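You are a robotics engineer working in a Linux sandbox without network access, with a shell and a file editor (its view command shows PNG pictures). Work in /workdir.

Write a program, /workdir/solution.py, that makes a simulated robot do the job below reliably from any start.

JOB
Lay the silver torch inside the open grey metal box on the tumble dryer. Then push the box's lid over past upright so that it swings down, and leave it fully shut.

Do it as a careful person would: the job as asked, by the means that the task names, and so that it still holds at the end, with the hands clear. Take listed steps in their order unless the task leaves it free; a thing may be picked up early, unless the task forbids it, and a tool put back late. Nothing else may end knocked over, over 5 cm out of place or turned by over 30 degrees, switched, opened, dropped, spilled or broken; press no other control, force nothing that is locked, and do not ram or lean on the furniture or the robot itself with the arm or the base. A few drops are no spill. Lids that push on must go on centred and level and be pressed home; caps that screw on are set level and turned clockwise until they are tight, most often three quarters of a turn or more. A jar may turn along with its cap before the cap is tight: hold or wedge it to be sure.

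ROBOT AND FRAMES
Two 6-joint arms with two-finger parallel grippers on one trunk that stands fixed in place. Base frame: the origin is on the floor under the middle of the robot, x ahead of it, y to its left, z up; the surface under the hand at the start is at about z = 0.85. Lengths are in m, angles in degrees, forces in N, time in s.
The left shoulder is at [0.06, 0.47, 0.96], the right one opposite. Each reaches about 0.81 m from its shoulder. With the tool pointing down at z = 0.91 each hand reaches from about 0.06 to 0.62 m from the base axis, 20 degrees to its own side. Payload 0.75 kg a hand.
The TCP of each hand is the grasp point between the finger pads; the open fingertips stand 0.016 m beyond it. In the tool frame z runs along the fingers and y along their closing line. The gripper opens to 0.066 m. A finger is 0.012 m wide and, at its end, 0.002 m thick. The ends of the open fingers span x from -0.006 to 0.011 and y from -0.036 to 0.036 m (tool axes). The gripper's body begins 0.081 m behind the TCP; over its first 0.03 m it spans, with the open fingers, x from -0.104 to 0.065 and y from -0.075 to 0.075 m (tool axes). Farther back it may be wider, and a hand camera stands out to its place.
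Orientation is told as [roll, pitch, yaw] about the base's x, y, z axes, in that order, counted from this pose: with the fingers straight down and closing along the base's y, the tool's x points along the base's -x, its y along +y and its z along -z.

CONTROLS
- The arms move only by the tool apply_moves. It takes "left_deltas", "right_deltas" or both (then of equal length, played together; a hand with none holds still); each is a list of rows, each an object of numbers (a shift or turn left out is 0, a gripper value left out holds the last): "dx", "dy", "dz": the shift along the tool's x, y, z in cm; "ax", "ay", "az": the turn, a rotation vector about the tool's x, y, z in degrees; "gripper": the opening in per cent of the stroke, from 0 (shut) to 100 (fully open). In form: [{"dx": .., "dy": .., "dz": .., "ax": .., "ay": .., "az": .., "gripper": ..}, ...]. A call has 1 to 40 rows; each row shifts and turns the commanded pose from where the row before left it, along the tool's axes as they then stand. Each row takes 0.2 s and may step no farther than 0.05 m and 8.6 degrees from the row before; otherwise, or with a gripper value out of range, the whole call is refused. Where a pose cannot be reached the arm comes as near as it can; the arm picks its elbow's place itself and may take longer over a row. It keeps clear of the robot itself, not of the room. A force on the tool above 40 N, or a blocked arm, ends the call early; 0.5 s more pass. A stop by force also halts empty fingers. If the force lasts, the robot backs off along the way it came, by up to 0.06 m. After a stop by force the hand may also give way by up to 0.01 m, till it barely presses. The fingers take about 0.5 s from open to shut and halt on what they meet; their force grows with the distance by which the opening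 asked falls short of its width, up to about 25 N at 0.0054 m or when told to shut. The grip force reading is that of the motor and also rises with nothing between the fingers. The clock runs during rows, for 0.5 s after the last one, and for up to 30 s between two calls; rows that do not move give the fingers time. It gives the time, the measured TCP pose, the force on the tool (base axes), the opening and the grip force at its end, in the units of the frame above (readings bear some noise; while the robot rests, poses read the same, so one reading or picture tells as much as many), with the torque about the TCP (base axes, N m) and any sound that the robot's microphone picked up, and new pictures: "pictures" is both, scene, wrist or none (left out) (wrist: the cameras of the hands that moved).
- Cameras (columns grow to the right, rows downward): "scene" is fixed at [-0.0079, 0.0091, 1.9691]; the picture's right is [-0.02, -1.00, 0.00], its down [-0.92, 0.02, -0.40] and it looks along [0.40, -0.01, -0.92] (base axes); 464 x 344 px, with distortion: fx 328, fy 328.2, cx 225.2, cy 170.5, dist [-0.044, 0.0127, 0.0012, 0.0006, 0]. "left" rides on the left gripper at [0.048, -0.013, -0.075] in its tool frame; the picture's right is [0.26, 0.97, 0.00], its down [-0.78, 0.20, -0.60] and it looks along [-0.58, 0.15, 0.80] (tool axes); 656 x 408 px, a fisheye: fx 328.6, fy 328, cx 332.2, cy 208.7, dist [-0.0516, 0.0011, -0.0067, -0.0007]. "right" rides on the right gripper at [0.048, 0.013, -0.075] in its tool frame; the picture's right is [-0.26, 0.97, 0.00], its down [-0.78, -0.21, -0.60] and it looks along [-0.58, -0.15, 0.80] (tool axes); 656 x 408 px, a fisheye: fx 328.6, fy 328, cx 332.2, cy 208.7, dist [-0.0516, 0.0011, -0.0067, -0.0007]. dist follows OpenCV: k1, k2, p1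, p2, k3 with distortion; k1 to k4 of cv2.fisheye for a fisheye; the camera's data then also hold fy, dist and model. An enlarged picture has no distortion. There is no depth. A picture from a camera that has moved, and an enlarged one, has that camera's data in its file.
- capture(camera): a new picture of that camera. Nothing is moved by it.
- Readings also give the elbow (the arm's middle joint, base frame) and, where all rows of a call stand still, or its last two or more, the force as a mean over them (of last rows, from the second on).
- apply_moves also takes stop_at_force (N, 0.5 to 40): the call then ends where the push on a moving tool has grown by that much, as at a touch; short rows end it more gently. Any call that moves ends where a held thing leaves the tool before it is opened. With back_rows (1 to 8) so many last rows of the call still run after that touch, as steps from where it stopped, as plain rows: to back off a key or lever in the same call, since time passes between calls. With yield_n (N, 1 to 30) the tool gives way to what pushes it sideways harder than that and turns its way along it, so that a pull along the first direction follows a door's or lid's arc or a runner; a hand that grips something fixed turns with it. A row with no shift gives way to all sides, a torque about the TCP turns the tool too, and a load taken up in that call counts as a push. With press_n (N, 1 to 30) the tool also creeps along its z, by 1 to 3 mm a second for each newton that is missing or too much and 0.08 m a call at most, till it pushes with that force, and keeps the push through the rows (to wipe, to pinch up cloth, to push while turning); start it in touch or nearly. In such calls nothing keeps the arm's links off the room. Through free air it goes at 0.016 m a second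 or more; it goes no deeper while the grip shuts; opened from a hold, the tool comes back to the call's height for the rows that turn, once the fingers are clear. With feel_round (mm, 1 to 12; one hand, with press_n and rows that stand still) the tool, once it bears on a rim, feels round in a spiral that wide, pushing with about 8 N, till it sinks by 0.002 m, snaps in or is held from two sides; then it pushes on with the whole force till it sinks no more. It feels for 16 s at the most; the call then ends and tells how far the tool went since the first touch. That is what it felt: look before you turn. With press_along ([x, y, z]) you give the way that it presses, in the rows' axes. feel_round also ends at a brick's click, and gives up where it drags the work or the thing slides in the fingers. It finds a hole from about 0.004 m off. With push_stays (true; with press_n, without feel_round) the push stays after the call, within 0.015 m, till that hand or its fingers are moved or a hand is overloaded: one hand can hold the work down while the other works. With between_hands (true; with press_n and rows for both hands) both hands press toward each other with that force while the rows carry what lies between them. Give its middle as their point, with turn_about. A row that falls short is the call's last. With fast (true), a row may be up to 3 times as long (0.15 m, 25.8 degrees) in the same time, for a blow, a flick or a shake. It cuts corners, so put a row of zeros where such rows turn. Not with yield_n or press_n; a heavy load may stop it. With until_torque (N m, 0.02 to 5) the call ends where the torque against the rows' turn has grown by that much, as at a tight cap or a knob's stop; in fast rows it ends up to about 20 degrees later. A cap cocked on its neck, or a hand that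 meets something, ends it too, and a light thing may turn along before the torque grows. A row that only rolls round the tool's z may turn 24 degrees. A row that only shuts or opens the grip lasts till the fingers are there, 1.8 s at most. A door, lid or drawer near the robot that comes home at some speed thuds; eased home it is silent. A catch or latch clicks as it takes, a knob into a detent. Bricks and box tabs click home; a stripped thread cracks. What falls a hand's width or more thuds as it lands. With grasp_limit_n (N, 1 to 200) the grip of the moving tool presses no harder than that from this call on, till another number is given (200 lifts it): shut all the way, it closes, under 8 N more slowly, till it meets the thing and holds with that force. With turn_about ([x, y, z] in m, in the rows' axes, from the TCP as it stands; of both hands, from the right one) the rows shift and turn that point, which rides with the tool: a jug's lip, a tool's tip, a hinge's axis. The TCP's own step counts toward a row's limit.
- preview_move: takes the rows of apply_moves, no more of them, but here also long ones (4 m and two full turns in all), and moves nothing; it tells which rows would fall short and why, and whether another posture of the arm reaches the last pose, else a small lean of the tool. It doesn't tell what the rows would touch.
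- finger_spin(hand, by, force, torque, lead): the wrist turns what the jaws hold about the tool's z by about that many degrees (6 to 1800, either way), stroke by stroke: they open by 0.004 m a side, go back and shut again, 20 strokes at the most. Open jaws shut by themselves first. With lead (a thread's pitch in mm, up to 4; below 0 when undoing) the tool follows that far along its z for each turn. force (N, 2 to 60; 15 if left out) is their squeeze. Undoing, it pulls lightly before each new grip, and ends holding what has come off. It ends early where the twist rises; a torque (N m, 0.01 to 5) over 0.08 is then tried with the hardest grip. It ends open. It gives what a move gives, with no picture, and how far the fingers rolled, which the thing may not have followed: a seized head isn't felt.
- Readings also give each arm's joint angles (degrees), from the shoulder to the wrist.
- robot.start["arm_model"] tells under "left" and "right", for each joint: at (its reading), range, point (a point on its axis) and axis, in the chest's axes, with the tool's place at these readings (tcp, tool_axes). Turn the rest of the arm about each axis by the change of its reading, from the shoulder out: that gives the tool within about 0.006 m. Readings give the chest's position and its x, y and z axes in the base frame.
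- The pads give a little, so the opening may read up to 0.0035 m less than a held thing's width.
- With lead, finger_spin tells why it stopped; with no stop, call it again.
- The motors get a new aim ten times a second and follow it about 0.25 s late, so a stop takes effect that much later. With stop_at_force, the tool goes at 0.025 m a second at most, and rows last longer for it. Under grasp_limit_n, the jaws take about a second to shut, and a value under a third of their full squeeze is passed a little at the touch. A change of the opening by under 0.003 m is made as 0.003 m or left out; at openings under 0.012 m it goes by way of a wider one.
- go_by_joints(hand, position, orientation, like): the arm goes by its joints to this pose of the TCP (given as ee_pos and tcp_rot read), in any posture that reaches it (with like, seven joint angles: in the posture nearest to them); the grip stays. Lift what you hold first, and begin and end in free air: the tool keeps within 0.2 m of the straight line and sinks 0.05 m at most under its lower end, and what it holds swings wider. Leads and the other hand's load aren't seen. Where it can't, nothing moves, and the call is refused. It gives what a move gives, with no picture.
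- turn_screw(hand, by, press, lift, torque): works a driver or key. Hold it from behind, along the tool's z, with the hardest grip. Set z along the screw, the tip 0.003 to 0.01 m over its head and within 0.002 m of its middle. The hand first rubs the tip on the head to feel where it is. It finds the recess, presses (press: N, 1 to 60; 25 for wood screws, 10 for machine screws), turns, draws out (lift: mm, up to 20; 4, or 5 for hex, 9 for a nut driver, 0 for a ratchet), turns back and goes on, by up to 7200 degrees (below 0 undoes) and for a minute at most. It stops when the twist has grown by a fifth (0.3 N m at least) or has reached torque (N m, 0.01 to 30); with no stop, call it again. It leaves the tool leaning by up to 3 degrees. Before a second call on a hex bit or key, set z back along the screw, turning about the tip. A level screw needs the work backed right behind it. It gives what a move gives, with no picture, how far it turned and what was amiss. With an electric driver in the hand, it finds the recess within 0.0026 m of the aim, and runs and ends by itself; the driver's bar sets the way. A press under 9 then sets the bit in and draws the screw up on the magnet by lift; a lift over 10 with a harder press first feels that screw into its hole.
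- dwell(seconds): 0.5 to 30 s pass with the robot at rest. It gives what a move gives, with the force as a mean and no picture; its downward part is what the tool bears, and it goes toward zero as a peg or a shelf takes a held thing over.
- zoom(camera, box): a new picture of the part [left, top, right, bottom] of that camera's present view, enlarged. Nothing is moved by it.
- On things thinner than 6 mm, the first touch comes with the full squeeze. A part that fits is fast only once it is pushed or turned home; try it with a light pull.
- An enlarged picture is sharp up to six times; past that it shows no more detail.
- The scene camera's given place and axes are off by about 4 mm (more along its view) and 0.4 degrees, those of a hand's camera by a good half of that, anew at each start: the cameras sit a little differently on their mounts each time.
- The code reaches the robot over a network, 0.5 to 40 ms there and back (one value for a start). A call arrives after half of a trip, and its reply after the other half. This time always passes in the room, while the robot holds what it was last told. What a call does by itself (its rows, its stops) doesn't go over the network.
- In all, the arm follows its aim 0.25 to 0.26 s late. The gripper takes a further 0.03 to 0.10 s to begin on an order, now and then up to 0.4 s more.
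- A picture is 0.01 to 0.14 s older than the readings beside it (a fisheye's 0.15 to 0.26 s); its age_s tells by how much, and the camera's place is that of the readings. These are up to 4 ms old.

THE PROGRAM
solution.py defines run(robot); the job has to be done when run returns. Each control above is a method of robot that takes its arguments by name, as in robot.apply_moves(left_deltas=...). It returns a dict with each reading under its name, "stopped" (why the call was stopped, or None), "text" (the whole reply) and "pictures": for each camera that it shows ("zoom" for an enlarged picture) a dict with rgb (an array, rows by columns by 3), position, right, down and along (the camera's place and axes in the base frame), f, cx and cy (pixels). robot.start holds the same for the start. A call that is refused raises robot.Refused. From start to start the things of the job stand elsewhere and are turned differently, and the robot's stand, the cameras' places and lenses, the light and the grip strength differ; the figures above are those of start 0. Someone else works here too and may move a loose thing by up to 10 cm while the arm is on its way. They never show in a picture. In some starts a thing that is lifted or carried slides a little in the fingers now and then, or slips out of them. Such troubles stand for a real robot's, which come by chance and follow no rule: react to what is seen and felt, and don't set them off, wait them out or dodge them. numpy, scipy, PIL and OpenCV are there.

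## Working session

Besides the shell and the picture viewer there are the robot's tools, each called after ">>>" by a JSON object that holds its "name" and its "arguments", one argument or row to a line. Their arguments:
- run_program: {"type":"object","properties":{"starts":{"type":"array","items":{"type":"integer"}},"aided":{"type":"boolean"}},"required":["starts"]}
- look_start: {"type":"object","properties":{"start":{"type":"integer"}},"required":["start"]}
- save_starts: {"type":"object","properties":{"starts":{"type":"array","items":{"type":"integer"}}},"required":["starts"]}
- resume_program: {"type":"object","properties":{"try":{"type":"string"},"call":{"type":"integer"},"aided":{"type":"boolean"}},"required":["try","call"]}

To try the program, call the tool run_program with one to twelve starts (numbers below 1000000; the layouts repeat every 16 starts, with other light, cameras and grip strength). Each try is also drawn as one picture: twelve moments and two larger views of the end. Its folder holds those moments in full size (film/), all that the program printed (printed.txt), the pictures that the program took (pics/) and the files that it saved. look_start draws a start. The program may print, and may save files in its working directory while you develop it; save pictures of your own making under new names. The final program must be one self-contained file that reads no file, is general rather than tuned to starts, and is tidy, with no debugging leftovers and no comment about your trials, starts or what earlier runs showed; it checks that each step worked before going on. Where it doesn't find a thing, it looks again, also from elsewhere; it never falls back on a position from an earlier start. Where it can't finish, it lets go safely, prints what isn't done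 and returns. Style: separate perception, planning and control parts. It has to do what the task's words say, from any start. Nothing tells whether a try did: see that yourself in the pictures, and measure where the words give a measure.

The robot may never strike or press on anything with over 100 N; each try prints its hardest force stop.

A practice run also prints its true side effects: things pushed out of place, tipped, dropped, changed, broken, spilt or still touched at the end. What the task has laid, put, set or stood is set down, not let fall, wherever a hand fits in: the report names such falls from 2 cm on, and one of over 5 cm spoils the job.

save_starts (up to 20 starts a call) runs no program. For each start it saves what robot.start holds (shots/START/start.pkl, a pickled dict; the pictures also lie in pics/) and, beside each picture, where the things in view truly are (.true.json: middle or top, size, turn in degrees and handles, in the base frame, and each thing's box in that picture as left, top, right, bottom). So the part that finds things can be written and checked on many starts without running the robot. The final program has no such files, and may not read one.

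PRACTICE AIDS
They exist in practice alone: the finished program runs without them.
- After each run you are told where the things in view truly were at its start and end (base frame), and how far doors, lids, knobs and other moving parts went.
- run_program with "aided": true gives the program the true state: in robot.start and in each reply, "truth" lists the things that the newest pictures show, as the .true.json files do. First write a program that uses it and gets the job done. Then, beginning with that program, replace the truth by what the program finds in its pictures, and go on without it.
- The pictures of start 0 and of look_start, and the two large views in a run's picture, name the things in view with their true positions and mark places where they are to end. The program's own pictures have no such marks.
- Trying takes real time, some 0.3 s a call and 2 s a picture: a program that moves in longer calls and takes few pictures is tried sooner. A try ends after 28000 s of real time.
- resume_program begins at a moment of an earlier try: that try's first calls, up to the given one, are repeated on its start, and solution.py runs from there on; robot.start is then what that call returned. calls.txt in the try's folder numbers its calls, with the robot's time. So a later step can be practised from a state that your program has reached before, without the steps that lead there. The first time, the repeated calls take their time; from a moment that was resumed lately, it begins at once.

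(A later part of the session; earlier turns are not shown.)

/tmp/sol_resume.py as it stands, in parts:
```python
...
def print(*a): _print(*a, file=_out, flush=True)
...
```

>>> {"name": "run_program", "arguments": {
  "starts": [1020,1021,1022,1023,1024,1025,1038,1039,1051,1054]
}}

```text
start 1020: the program ran to its end; ended at 136 s after 66 calls; force stops 0; side effects: none; picture: runs/027_start1020/film.png
truly, at the start (base frame, m): torch middle [0.454, 0.158, 0.872], turned -43.0 degrees; cash box top [0.495, -0.009, 0.854], turned 180.0 degrees; cash box lid middle [0.495, -0.139, 0.984], turned to 105.0 degrees (shut 0.0, open 105.0); washing machine program dial middle [0.346, -0.495, 0.776], turned to -0.0 degrees (shut 0.0, open 315.0); tumble dryer water tank middle [0.408, 0.348, 0.768], slid to 0.0 (shut 0.0, open 0.2); washing machine soap drawer middle [0.437, -0.314, 0.77], slid to 0.0 (shut 0.0, open 0.2); clothes peg middle [0.598, 0.348, 0.855], turned -45.0 degrees; peg jaw middle [0.605, 0.35, 0.855], turned to -0.0 degrees (shut 0.0, open 14.0); pink towel middle [0.438, 0.895, 1.173], its own corners [[0.458, 0.758, 1.055], [0.45, 1.012, 1.061], [0.433, 1.022, 1.056], [0.426, 0.773, 1.061]], 14% lying open
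truly, at the end (base frame, m): torch middle [0.491, -0.013, 0.876], turned -26.0 degrees; cash box lid middle [0.495, -0.007, 0.926], turned to -0.0 degrees (shut 0.0, open 105.0); washing machine program dial middle [0.346, -0.495, 0.776], turned to -0.0 degrees (shut 0.0, open 315.0); tumble dryer water tank middle [0.408, 0.348, 0.768], slid to 0.0 (shut 0.0, open 0.2); washing machine soap drawer middle [0.437, -0.314, 0.77], slid to 0.0 (shut 0.0, open 0.2)
truly, parts that move: cash box lid turns from 0 (shut) to 105 (open) degrees: 105 at the start, -0 to 105 on the way, -0 at the end; washing machine program dial turns from 0 (shut) to 315 (open) degrees: -0 at the start, -0 to -0 on the way, -0 at the end; tumble dryer water tank slides from 0 (shut) to 200 (open) mm: 0 at the start, 0 to 0 on the way, 0 at the end; washing machine soap drawer slides from 0 (shut) to 200 (open) mm: 0 at the start, 0 to 0 on the way, 0 at the end; peg jaw turns from 0 (shut) to 14 (open) degrees: -0 at the start, -0 to -0 on the way, -0 at the end; tumble dryer power button slides from 0 (shut) to 2 (open) mm: -0 at the start, -0 to -0 on the way, -0 at the end; tumble dryer program dial turns from 0 (shut) to 315 (open) degrees: -0 at the start, -0 to -0 on the way, -0 at the end; tumble dryer start button slides from 0 (shut) to 2 (open) mm: -0 at the start, -0 to -0 on the way, -0 at the end
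The torch is in the box and the lid is shut.

start 1021: the program ran to its end; ended at 213 s after 89 calls; force stops 0; side effects: none; picture: runs/027_start1021/film.png
truly, at the start (base frame, m): torch middle [0.407, 0.235, 0.872], turned 14.0 degrees; cash box top [0.495, 0.041, 0.854], turned 180.0 degrees; cash box lid middle [0.495, -0.089, 0.984], turned to 105.0 degrees (shut 0.0, open 105.0); washing machine program dial middle [0.346, -0.445, 0.776], turned to -0.0 degrees (shut 0.0, open 315.0); tumble dryer water tank middle [0.408, 0.398, 0.768], slid to 0.0 (shut 0.0, open 0.2); clothes peg middle [0.598, 0.398, 0.855], turned -45.0 degrees; peg jaw middle [0.605, 0.4, 0.855], turned to -0.0 degrees (shut 0.0, open 14.0)
truly, at the end (base frame, m): torch middle [0.501, 0.039, 0.873], turned 174.0 degrees; cash box lid middle [0.495, 0.043, 0.926], turned to -0.0 degrees (shut 0.0, open 105.0); washing machine program dial middle [0.346, -0.445, 0.776], turned to -0.0 degrees (shut 0.0, open 315.0); tumble dryer water tank middle [0.408, 0.398, 0.768], slid to 0.0 (shut 0.0, open 0.2); clothes peg middle [0.598, 0.398, 0.855], turned -45.0 degrees; peg jaw middle [0.605, 0.4, 0.855], turned to -0.0 degrees (shut 0.0, open 14.0)
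truly, parts that move: cash box lid turns from 0 (shut) to 105 (open) degrees: 105 at the start, -0 to 105 on the way, -0 at the end; washing machine program dial turns from 0 (shut) to 315 (open) degrees: -0 at the start, -0 to -0 on the way, -0 at the end; tumble dryer water tank slides from 0 (shut) to 200 (open) mm: 0 at the start, 0 to 0 on the way, 0 at the end; peg jaw turns from 0 (shut) to 14 (open) degrees: -0 at the start, -0 to -0 on the way, -0 at the end; tumble dryer power button slides from 0 (shut) to 2 (open) mm: -0 at the start, -0 to -0 on the way, -0 at the end; tumble dryer program dial turns from 0 (shut) to 315 (open) degrees: -0 at the start, -0 to -0 on the way, -0 at the end; tumble dryer start button slides from 0 (shut) to 2 (open) mm: -0 at the start, -0 to -0 on the way, -0 at the end; peg jaw turns from 0 (shut) to 14 (open) degrees: -0 at the start, -0 to -0 on the way, -0 at the end
Looking again, as the hand's camera does not show the torch where it was.
The torch is in the box and the lid is shut.

start 1022: the program ran to its end; ended at 147 s after 63 calls; force stops 0; side effects: none; picture: runs/027_start1022/film.png
truly, at the start (base frame, m): torch middle [0.487, 0.137, 0.872], turned 18.0 degrees; cash box top [0.544, -0.014, 0.854], turned 179.0 degrees; cash box lid middle [0.543, -0.144, 0.984], turned to 105.0 degrees (shut 0.0, open 105.0); washing machine program dial middle [0.396, -0.495, 0.776], turned to -0.0 degrees (shut 0.0, open 315.0); tumble dryer water tank middle [0.458, 0.348, 0.768], slid to 0.0 (shut 0.0, open 0.2)
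truly, at the end (base frame, m): torch middle [0.541, -0.007, 0.876], turned -173.0 degrees; cash box lid middle [0.544, -0.013, 0.926], turned to -0.0 degrees (shut 0.0, open 105.0); washing machine program dial middle [0.396, -0.495, 0.776], turned to -0.0 degrees (shut 0.0, open 315.0); tumble dryer water tank middle [0.458, 0.348, 0.768], slid to 0.0 (shut 0.0, open 0.2)
truly, parts that move: cash box lid turns from 0 (shut) to 105 (open) degrees: 105 at the start, -0 to 105 on the way, -0 at the end; washing machine program dial turns from 0 (shut) to 315 (open) degrees: -0 at the start, -0 to -0 on the way, -0 at the end; tumble dryer water tank slides from 0 (shut) to 200 (open) mm: 0 at the start, 0 to 0 on the way, 0 at the end; tumble dryer power button slides from 0 (shut) to 2 (open) mm: -0 at the start, -0 to -0 on the way, -0 at the end; tumble dryer program dial turns from 0 (shut) to 315 (open) degrees: -0 at the start, -0 to -0 on the way, -0 at the end; tumble dryer start button slides from 0 (shut) to 2 (open) mm: -0 at the start, -0 to -0 on the way, -0 at the end; peg jaw turns from 0 (shut) to 14 (open) degrees: -0 at the start, -0 to -0 on the way, -0 at the end; peg jaw turns from 0 (shut) to 14 (open) degrees: -0 at the start, -0 to -0 on the way, -0 at the end
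The torch is in the box and the lid is shut.

start 1023: the program ran to its end; ended at 130 s after 61 calls; force stops 0; side effects: none; picture: runs/027_start1023/film.png
truly, at the start (base frame, m): torch middle [0.48, 0.125, 0.872], turned 176.0 degrees; cash box top [0.545, -0.059, 0.854], turned 180.0 degrees; cash box lid middle [0.545, -0.189, 0.984], turned to 105.0 degrees (shut 0.0, open 105.0); washing machine program dial middle [0.396, -0.545, 0.776], turned to -0.0 degrees (shut 0.0, open 315.0); pink towel middle [0.488, 0.845, 1.173], its own corners [[0.508, 0.708, 1.055], [0.5, 0.962, 1.061], [0.483, 0.972, 1.056], [0.476, 0.723, 1.061]], 14% lying open; washing machine soap drawer middle [0.487, -0.364, 0.77], slid to 0.0 (shut 0.0, open 0.2)
truly, at the end (base frame, m): torch middle [0.553, -0.075, 0.876], turned 146.0 degrees; cash box lid middle [0.545, -0.057, 0.926], turned to -0.0 degrees (shut 0.0, open 105.0); washing machine program dial middle [0.396, -0.545, 0.776], turned to -0.0 degrees (shut 0.0, open 315.0); washing machine soap drawer middle [0.487, -0.364, 0.77], slid to 0.0 (shut 0.0, open 0.2); tumble dryer water tank middle [0.458, 0.298, 0.768], slid to 0.0 (shut 0.0, open 0.2)
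truly, parts that move: cash box lid turns from 0 (shut) to 105 (open) degrees: 105 at the start, -0 to 105 on the way, -0 at the end; washing machine program dial turns from 0 (shut) to 315 (open) degrees: -0 at the start, -0 to -0 on the way, -0 at the end; washing machine soap drawer slides from 0 (shut) to 200 (open) mm: 0 at the start, 0 to 0 on the way, 0 at the end; tumble dryer power button slides from 0 (shut) to 2 (open) mm: -0 at the start, -0 to -0 on the way, -0 at the end; tumble dryer program dial turns from 0 (shut) to 315 (open) degrees: -0 at the start, -0 to -0 on the way, -0 at the end; tumble dryer start button slides from 0 (shut) to 2 (open) mm: -0 at the start, -0 to -0 on the way, -0 at the end; peg jaw turns from 0 (shut) to 14 (open) degrees: -0 at the start, -0 to -0 on the way, -0 at the end; peg jaw turns from 0 (shut) to 14 (open) degrees: -0 at the start, -0 to -0 on the way, -0 at the end
The torch is in the box and the lid is shut.

start 1024: the program ran to its end; ended at 261 s after 114 calls; force stops 0; side effects: none; picture: runs/027_start1024/film.png
truly, at the start (base frame, m): torch middle [0.375, 0.19, 0.872], turned 84.0 degrees; cash box top [0.445, -0.059, 0.854], turned 180.0 degrees; cash box lid middle [0.445, -0.189, 0.984], turned to 105.0 degrees (shut 0.0, open 105.0); pink towel middle [0.388, 0.845, 1.173], its own corners [[0.408, 0.708, 1.055], [0.4, 0.962, 1.061], [0.383, 0.972, 1.056], [0.376, 0.723, 1.061]], 14% lying open; washing machine program dial middle [0.296, -0.545, 0.776], turned to -0.0 degrees (shut 0.0, open 315.0); washing machine soap drawer middle [0.387, -0.364, 0.77], slid to 0.0 (shut 0.0, open 0.2); tumble dryer water tank middle [0.358, 0.298, 0.768], slid to 0.0 (shut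 0.0, open 0.2); clothes peg middle [0.548, 0.298, 0.855], turned -45.0 degrees; peg jaw middle [0.555, 0.3, 0.855], turned to -0.0 degrees (shut 0.0, open 14.0); laundry liquid bottle middle [0.693, -0.432, 0.97], turned -91.0 degrees; starch bottle middle [0.69, -0.524, 0.97], turned -77.0 degrees
truly, at the end (base frame, m): torch middle [0.431, -0.063, 0.876], turned -26.0 degrees; cash box lid middle [0.445, -0.056, 0.926], turned to -0.0 degrees (shut 0.0, open 105.0); pink towel middle [0.388, 0.845, 1.173], its own corners [[0.408, 0.708, 1.055], [0.4, 0.962, 1.061], [0.383, 0.972, 1.056], [0.376, 0.723, 1.061]], 14% lying open; washing machine program dial middle [0.296, -0.545, 0.776], turned to -0.0 degrees (shut 0.0, open 315.0); washing machine soap drawer middle [0.387, -0.364, 0.77], slid to 0.0 (shut 0.0, open 0.2); tumble dryer water tank middle [0.358, 0.298, 0.768], slid to 0.0 (shut 0.0, open 0.2); clothes peg middle [0.548, 0.298, 0.855], turned -45.0 degrees; peg jaw middle [0.555, 0.3, 0.855], turned to -0.0 degrees (shut 0.0, open 14.0); laundry liquid bottle middle [0.693, -0.432, 0.97], turned -91.0 degrees
truly, parts that move: cash box lid turns from 0 (shut) to 105 (open) degrees: 105 at the start, -0 to 105 on the way, -0 at the end; washing machine program dial turns from 0 (shut) to 315 (open) degrees: -0 at the start, -0 to -0 on the way, -0 at the end; washing machine soap drawer slides from 0 (shut) to 200 (open) mm: 0 at the start, 0 to 0 on the way, 0 at the end; tumble dryer water tank slides from 0 (shut) to 200 (open) mm: 0 at the start, 0 to 0 on the way, 0 at the end; peg jaw turns from 0 (shut) to 14 (open) degrees: -0 at the start, -0 to -0 on the way, -0 at the end; tumble dryer power button slides from 0 (shut) to 2 (open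) mm: -0 at the start, -0 to -0 on the way, -0 at the end; tumble dryer program dial turns from 0 (shut) to 315 (open) degrees: -0 at the start, -0 to -0 on the way, -0 at the end; tumble dryer start button slides from 0 (shut) to 2 (open) mm: -0 at the start, -0 to -0 on the way, -0 at the end
Looking again, as the hand's camera does not show the torch where it was.
Looking again, as the torch is not between the fingers.
The torch is in the box and the lid is shut.

start 1025: the program ran to its end; ended at 161 s after 66 calls; force stops 0; side effects: none; picture: runs/027_start1025/film.png
truly, at the start (base frame, m): torch middle [0.383, 0.326, 0.872], turned -139.0 degrees; cash box top [0.445, -0.009, 0.854], turned 180.0 degrees; cash box lid middle [0.445, -0.139, 0.984], turned to 105.0 degrees (shut 0.0, open 105.0); washing machine program dial middle [0.296, -0.495, 0.776], turned to -0.0 degrees (shut 0.0, open 315.0); clothes peg middle [0.548, 0.348, 0.855], turned -45.0 degrees; tumble dryer water tank middle [0.358, 0.348, 0.768], slid to 0.0 (shut 0.0, open 0.2); peg jaw middle [0.555, 0.35, 0.855], turned to -0.0 degrees (shut 0.0, open 14.0); washing machine soap drawer middle [0.387, -0.314, 0.77], slid to 0.0 (shut 0.0, open 0.2); pink towel middle [0.388, 0.895, 1.173], its own corners [[0.408, 0.758, 1.055], [0.4, 1.012, 1.061], [0.383, 1.022, 1.056], [0.376, 0.773, 1.061]], 14% lying open; starch bottle middle [0.69, -0.474, 0.97], turned -77.0 degrees; clothes peg middle [0.592, 0.329, 0.855], turned -70.0 degrees; peg jaw middle [0.6, 0.328, 0.855], turned to -0.0 degrees (shut 0.0, open 14.0)
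truly, at the end (base frame, m): torch middle [0.452, -0.012, 0.876], turned -17.0 degrees; cash box lid middle [0.445, -0.007, 0.926], turned to -0.0 degrees (shut 0.0, open 105.0); washing machine program dial middle [0.296, -0.495, 0.776], turned to -0.0 degrees (shut 0.0, open 315.0); clothes peg middle [0.548, 0.348, 0.855], turned -45.0 degrees; tumble dryer water tank middle [0.358, 0.348, 0.768], slid to 0.0 (shut 0.0, open 0.2); peg jaw middle [0.555, 0.35, 0.855], turned to -0.0 degrees (shut 0.0, open 14.0); washing machine soap drawer middle [0.387, -0.314, 0.77], slid to 0.0 (shut 0.0, open 0.2); clothes peg middle [0.592, 0.329, 0.855], turned -70.0 degrees; starch bottle middle [0.69, -0.474, 0.97], turned -77.0 degrees; peg jaw middle [0.6, 0.328, 0.855], turned to -0.0 degrees (shut 0.0, open 14.0)
truly, parts that move: cash box lid turns from 0 (shut) to 105 (open) degrees: 105 at the start, -0 to 105 on the way, -0 at the end; washing machine program dial turns from 0 (shut) to 315 (open) degrees: -0 at the start, -0 to -0 on the way, -0 at the end; tumble dryer water tank slides from 0 (shut) to 200 (open) mm: 0 at the start, 0 to 0 on the way, 0 at the end; peg jaw turns from 0 (shut) to 14 (open) degrees: -0 at the start, -0 to -0 on the way, -0 at the end; washing machine soap drawer slides from 0 (shut) to 200 (open) mm: 0 at the start, 0 to 0 on the way, 0 at the end; peg jaw turns from 0 (shut) to 14 (open) degrees: -0 at the start, -0 to -0 on the way, -0 at the end; tumble dryer power button slides from 0 (shut) to 2 (open) mm: -0 at the start, -0 to -0 on the way, -0 at the end; tumble dryer program dial turns from 0 (shut) to 315 (open) degrees: -0 at the start, -0 to -0 on the way, -0 at the end
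The torch is in the box and the lid is shut.

start 1038: the program ran to its end; ended at 141 s after 65 calls; force stops 0; side effects: none; picture: runs/027_start1038/film.png
truly, at the start (base frame, m): torch middle [0.487, 0.137, 0.872], turned 18.0 degrees; cash box top [0.544, -0.014, 0.854], turned 179.0 degrees; cash box lid middle [0.543, -0.144, 0.984], turned to 105.0 degrees (shut 0.0, open 105.0); washing machine program dial middle [0.396, -0.495, 0.776], turned to -0.0 degrees (shut 0.0, open 315.0); tumble dryer water tank middle [0.458, 0.348, 0.768], slid to 0.0 (shut 0.0, open 0.2)
truly, at the end (base frame, m): torch middle [0.531, -0.014, 0.876], turned -29.0 degrees; cash box lid middle [0.544, -0.012, 0.926], turned to -0.0 degrees (shut 0.0, open 105.0); washing machine program dial middle [0.396, -0.495, 0.776], turned to -0.0 degrees (shut 0.0, open 315.0); tumble dryer water tank middle [0.458, 0.348, 0.768], slid to 0.0 (shut 0.0, open 0.2)
truly, parts that move: cash box lid turns from 0 (shut) to 105 (open) degrees: 105 at the start, -0 to 105 on the way, -0 at the end; washing machine program dial turns from 0 (shut) to 315 (open) degrees: -0 at the start, -0 to -0 on the way, -0 at the end; tumble dryer water tank slides from 0 (shut) to 200 (open) mm: 0 at the start, 0 to 0 on the way, 0 at the end; tumble dryer power button slides from 0 (shut) to 2 (open) mm: -0 at the start, -0 to -0 on the way, -0 at the end; tumble dryer program dial turns from 0 (shut) to 315 (open) degrees: -0 at the start, -0 to -0 on the way, -0 at the end; tumble dryer start button slides from 0 (shut) to 2 (open) mm: -0 at the start, -0 to -0 on the way, -0 at the end; peg jaw turns from 0 (shut) to 14 (open) degrees: -0 at the start, -0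 to -0 on the way, -0 at the end; peg jaw turns from 0 (shut) to 14 (open) degrees: -0 at the start, -0 to -0 on the way, -0 at the end
The torch is in the box and the lid is shut.

start 1039: the program ran to its end; ended at 190 s after 86 calls; force stops 0; side effects: none; picture: runs/027_start1039/film.png
truly, at the start (base frame, m): torch middle [0.48, 0.125, 0.872], turned 176.0 degrees; cash box top [0.545, -0.059, 0.854], turned 180.0 degrees; cash box lid middle [0.545, -0.189, 0.984], turned to 105.0 degrees (shut 0.0, open 105.0); washing machine program dial middle [0.396, -0.545, 0.776], turned to -0.0 degrees (shut 0.0, open 315.0); pink towel middle [0.488, 0.845, 1.173], its own corners [[0.508, 0.708, 1.055], [0.5, 0.962, 1.061], [0.483, 0.972, 1.056], [0.476, 0.723, 1.061]], 14% lying open; washing machine soap drawer middle [0.487, -0.364, 0.77], slid to 0.0 (shut 0.0, open 0.2)
truly, at the end (base frame, m): torch middle [0.552, -0.073, 0.876], turned 145.0 degrees; cash box lid middle [0.545, -0.057, 0.926], turned to -0.0 degrees (shut 0.0, open 105.0); washing machine program dial middle [0.396, -0.545, 0.776], turned to -0.0 degrees (shut 0.0, open 315.0); washing machine soap drawer middle [0.487, -0.364, 0.77], slid to 0.0 (shut 0.0, open 0.2)
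truly, parts that move: cash box lid turns from 0 (shut) to 105 (open) degrees: 105 at the start, -0 to 105 on the way, -0 at the end; washing machine program dial turns from 0 (shut) to 315 (open) degrees: -0 at the start, -0 to -0 on the way, -0 at the end; washing machine soap drawer slides from 0 (shut) to 200 (open) mm: 0 at the start, 0 to 0 on the way, 0 at the end; tumble dryer power button slides from 0 (shut) to 2 (open) mm: -0 at the start, -0 to -0 on the way, -0 at the end; tumble dryer program dial turns from 0 (shut) to 315 (open) degrees: -0 at the start, -0 to -0 on the way, -0 at the end; tumble dryer start button slides from 0 (shut) to 2 (open) mm: -0 at the start, -0 to -0 on the way, -0 at the end; peg jaw turns from 0 (shut) to 14 (open) degrees: -0 at the start, -0 to -0 on the way, -0 at the end; peg jaw turns from 0 (shut) to 14 (open) degrees: -0 at the start, -0 to -0 on the way, -0 at the end
Looking again, as the fingers did not close on the torch alone.
The torch is in the box and the lid is shut.

start 1051: the program ran to its end; ended at 183 s after 84 calls; force stops 0; side effects: none; picture: runs/027_start1051/film.png
truly, at the start (base frame, m): torch middle [0.469, 0.108, 0.872], turned 174.0 degrees; cash box top [0.545, -0.059, 0.854], turned 180.0 degrees; cash box lid middle [0.545, -0.189, 0.984], turned to 105.0 degrees (shut 0.0, open 105.0); washing machine program dial middle [0.396, -0.545, 0.776], turned to -0.0 degrees (shut 0.0, open 315.0); pink towel middle [0.488, 0.845, 1.173], its own corners [[0.508, 0.708, 1.055], [0.5, 0.962, 1.061], [0.483, 0.972, 1.056], [0.476, 0.723, 1.061]], 14% lying open; washing machine soap drawer middle [0.487, -0.364, 0.77], slid to 0.0 (shut 0.0, open 0.2)
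truly, at the end (base frame, m): torch middle [0.518, -0.051, 0.876], turned 140.0 degrees; cash box lid middle [0.545, -0.056, 0.926], turned to -0.0 degrees (shut 0.0, open 105.0); washing machine program dial middle [0.396, -0.545, 0.776], turned to -0.0 degrees (shut 0.0, open 315.0); washing machine soap drawer middle [0.487, -0.364, 0.77], slid to 0.0 (shut 0.0, open 0.2)
truly, parts that move: cash box lid turns from 0 (shut) to 105 (open) degrees: 105 at the start, -0 to 105 on the way, -0 at the end; washing machine program dial turns from 0 (shut) to 315 (open) degrees: -0 at the start, -0 to -0 on the way, -0 at the end; washing machine soap drawer slides from 0 (shut) to 200 (open) mm: 0 at the start, 0 to 0 on the way, 0 at the end; tumble dryer power button slides from 0 (shut) to 2 (open) mm: -0 at the start, -0 to -0 on the way, -0 at the end; tumble dryer program dial turns from 0 (shut) to 315 (open) degrees: -0 at the start, -0 to -0 on the way, -0 at the end; tumble dryer start button slides from 0 (shut) to 2 (open) mm: -0 at the start, -0 to -0 on the way, -0 at the end; peg jaw turns from 0 (shut) to 14 (open) degrees: -0 at the start, -0 to -0 on the way, -0 at the end; peg jaw turns from 0 (shut) to 14 (open) degrees: -0 at the start, -0 to -0 on the way, -0 at the end
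Looking again, as the hand's camera does not show the torch where it was.
The torch is in the box and the lid is shut.

start 1054: the program ran to its end; ended at 150 s after 64 calls; force stops 0; side effects: none; picture: runs/027_start1054/film.png
truly, at the start (base frame, m): torch middle [0.487, 0.137, 0.872], turned 18.0 degrees; cash box top [0.544, -0.014, 0.854], turned 179.0 degrees; cash box lid middle [0.543, -0.144, 0.984], turned to 105.0 degrees (shut 0.0, open 105.0); washing machine program dial middle [0.396, -0.495, 0.776], turned to -0.0 degrees (shut 0.0, open 315.0); tumble dryer water tank middle [0.458, 0.348, 0.768], slid to 0.0 (shut 0.0, open 0.2)
truly, at the end (base frame, m): torch middle [0.526, -0.025, 0.876], turned 143.0 degrees; cash box lid middle [0.544, -0.013, 0.926], turned to -0.0 degrees (shut 0.0, open 105.0); washing machine program dial middle [0.396, -0.495, 0.776], turned to -0.0 degrees (shut 0.0, open 315.0); tumble dryer water tank middle [0.458, 0.348, 0.768], slid to 0.0 (shut 0.0, open 0.2)
truly, parts that move: cash box lid turns from 0 (shut) to 105 (open) degrees: 105 at the start, -0 to 105 on the way, -0 at the end; washing machine program dial turns from 0 (shut) to 315 (open) degrees: -0 at the start, -0 to -0 on the way, -0 at the end; tumble dryer water tank slides from 0 (shut) to 200 (open) mm: 0 at the start, 0 to 0 on the way, 0 at the end; tumble dryer power button slides from 0 (shut) to 2 (open) mm: -0 at the start, -0 to -0 on the way, -0 at the end; tumble dryer program dial turns from 0 (shut) to 315 (open) degrees: -0 at the start, -0 to -0 on the way, -0 at the end; tumble dryer start button slides from 0 (shut) to 2 (open) mm: -0 at the start, -0 to -0 on the way, -0 at the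 end; peg jaw turns from 0 (shut) to 14 (open) degrees: -0 at the start, -0 to -0 on the way, -0 at the end; peg jaw turns from 0 (shut) to 14 (open) degrees: -0 at the start, -0 to -0 on the way, -0 at the end
The torch is in the box and the lid is shut.
```

View /workdir/runs/027_start1024/film.png

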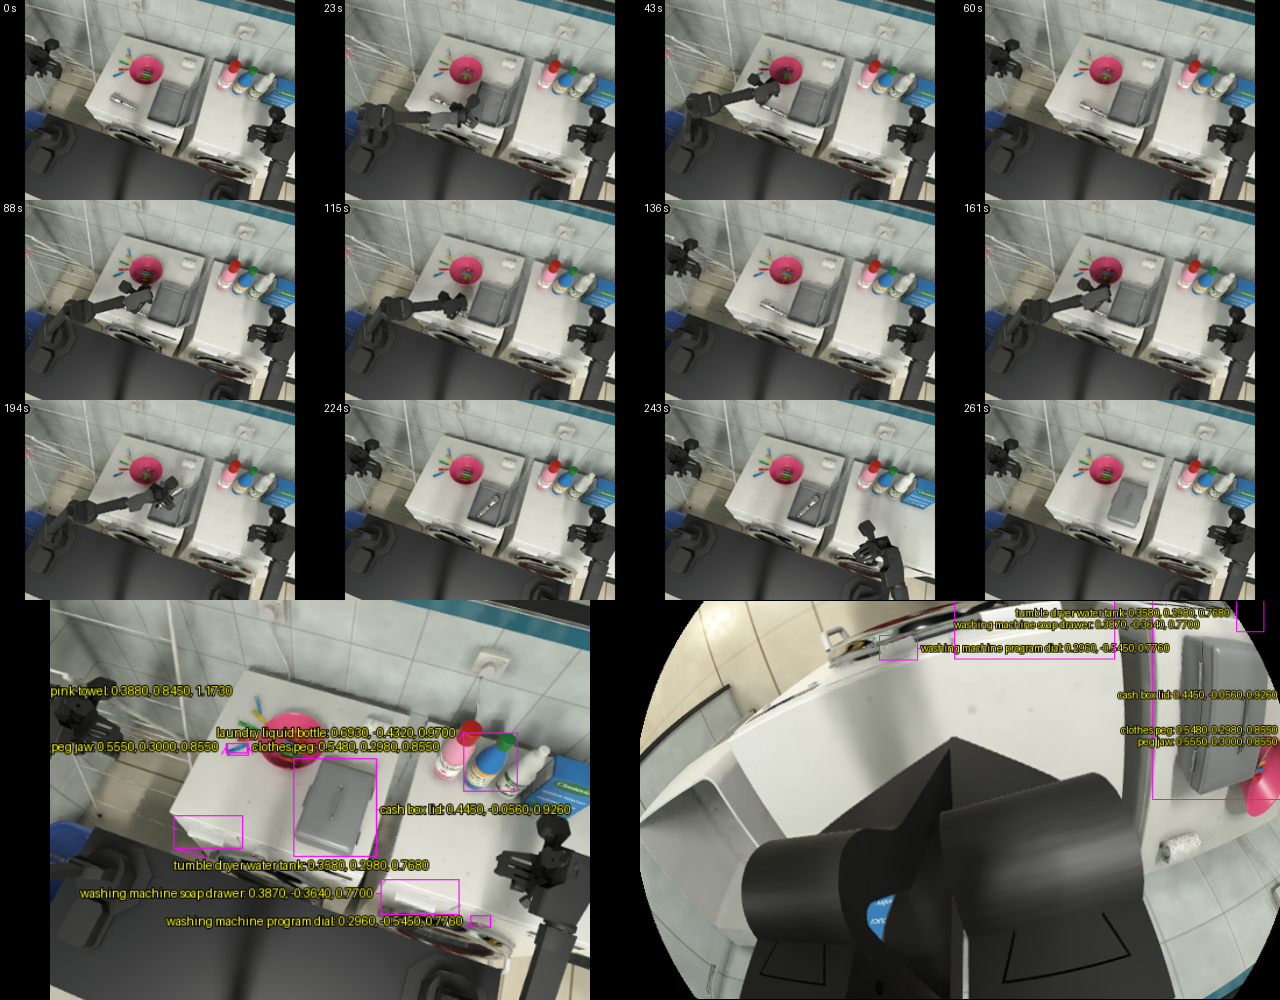

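View /workdir/runs/027_start1039/film.png

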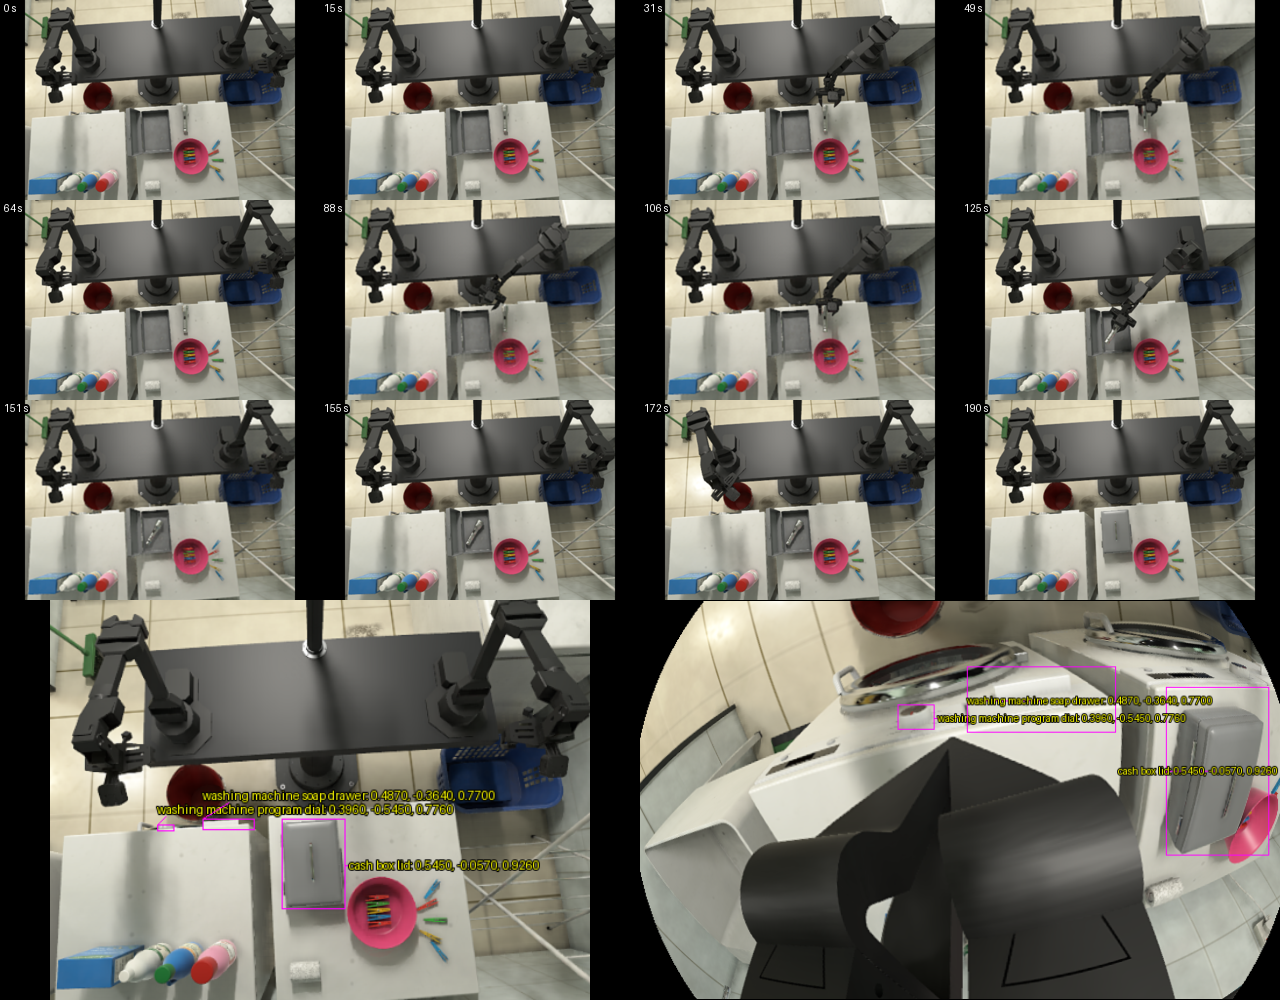

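```bash
cd /workdir; cmp solution.py dev/final_026.py && echo same; grep -n -i -E "trial|start [0-9]|run [0-9]|debug|todo|seed" solution.py; awk 'length>100' solution.py | wc -l; python - <<'E'
import ast,re
s=open('/workdir/solution.py').read(); t=ast.parse(s)
names=[n.name for n in ast.walk(t) if isinstance(n,(ast.FunctionDef,ast.ClassDef))]+[x.id for n in t.body if isinstance(n,ast.Assign) for x in ast.walk(n.targets[0]) if isinstance(x,ast.Name)]
print('unused:',[n for n in names if len(re.findall(r'\b'+n+r'\b',s))<2 and not n.startswith('__')])
E
grep -c "" runs/02[67]*/printed.txt | tr '\n' ' '
```

```text
same
0
unused: ['run']
runs/026_start1010/printed.txt:1 runs/026_start1011/printed.txt:2 runs/026_start1012/printed.txt:1 runs/026_start1013/printed.txt:1 runs/026_start1014/printed.txt:1 runs/026_start1015/printed.txt:1 runs/026_start1016/printed.txt:1 runs/026_start1017/printed.txt:1 runs/026_start1018/printed.txt:2 runs/026_start1019/printed.txt:3 runs/027_start1020/printed.txt:1 runs/027_start1021/printed.txt:2 runs/027_start1022/printed.txt:1 runs/027_start1023/printed.txt:1 runs/027_start1024/printed.txt:3 runs/027_start1025/printed.txt:1 runs/027_start1038/printed.txt:1 runs/027_start1039/printed.txt:2 runs/027_start1051/printed.txt:2 runs/027_start1054/printed.txt:1 
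```

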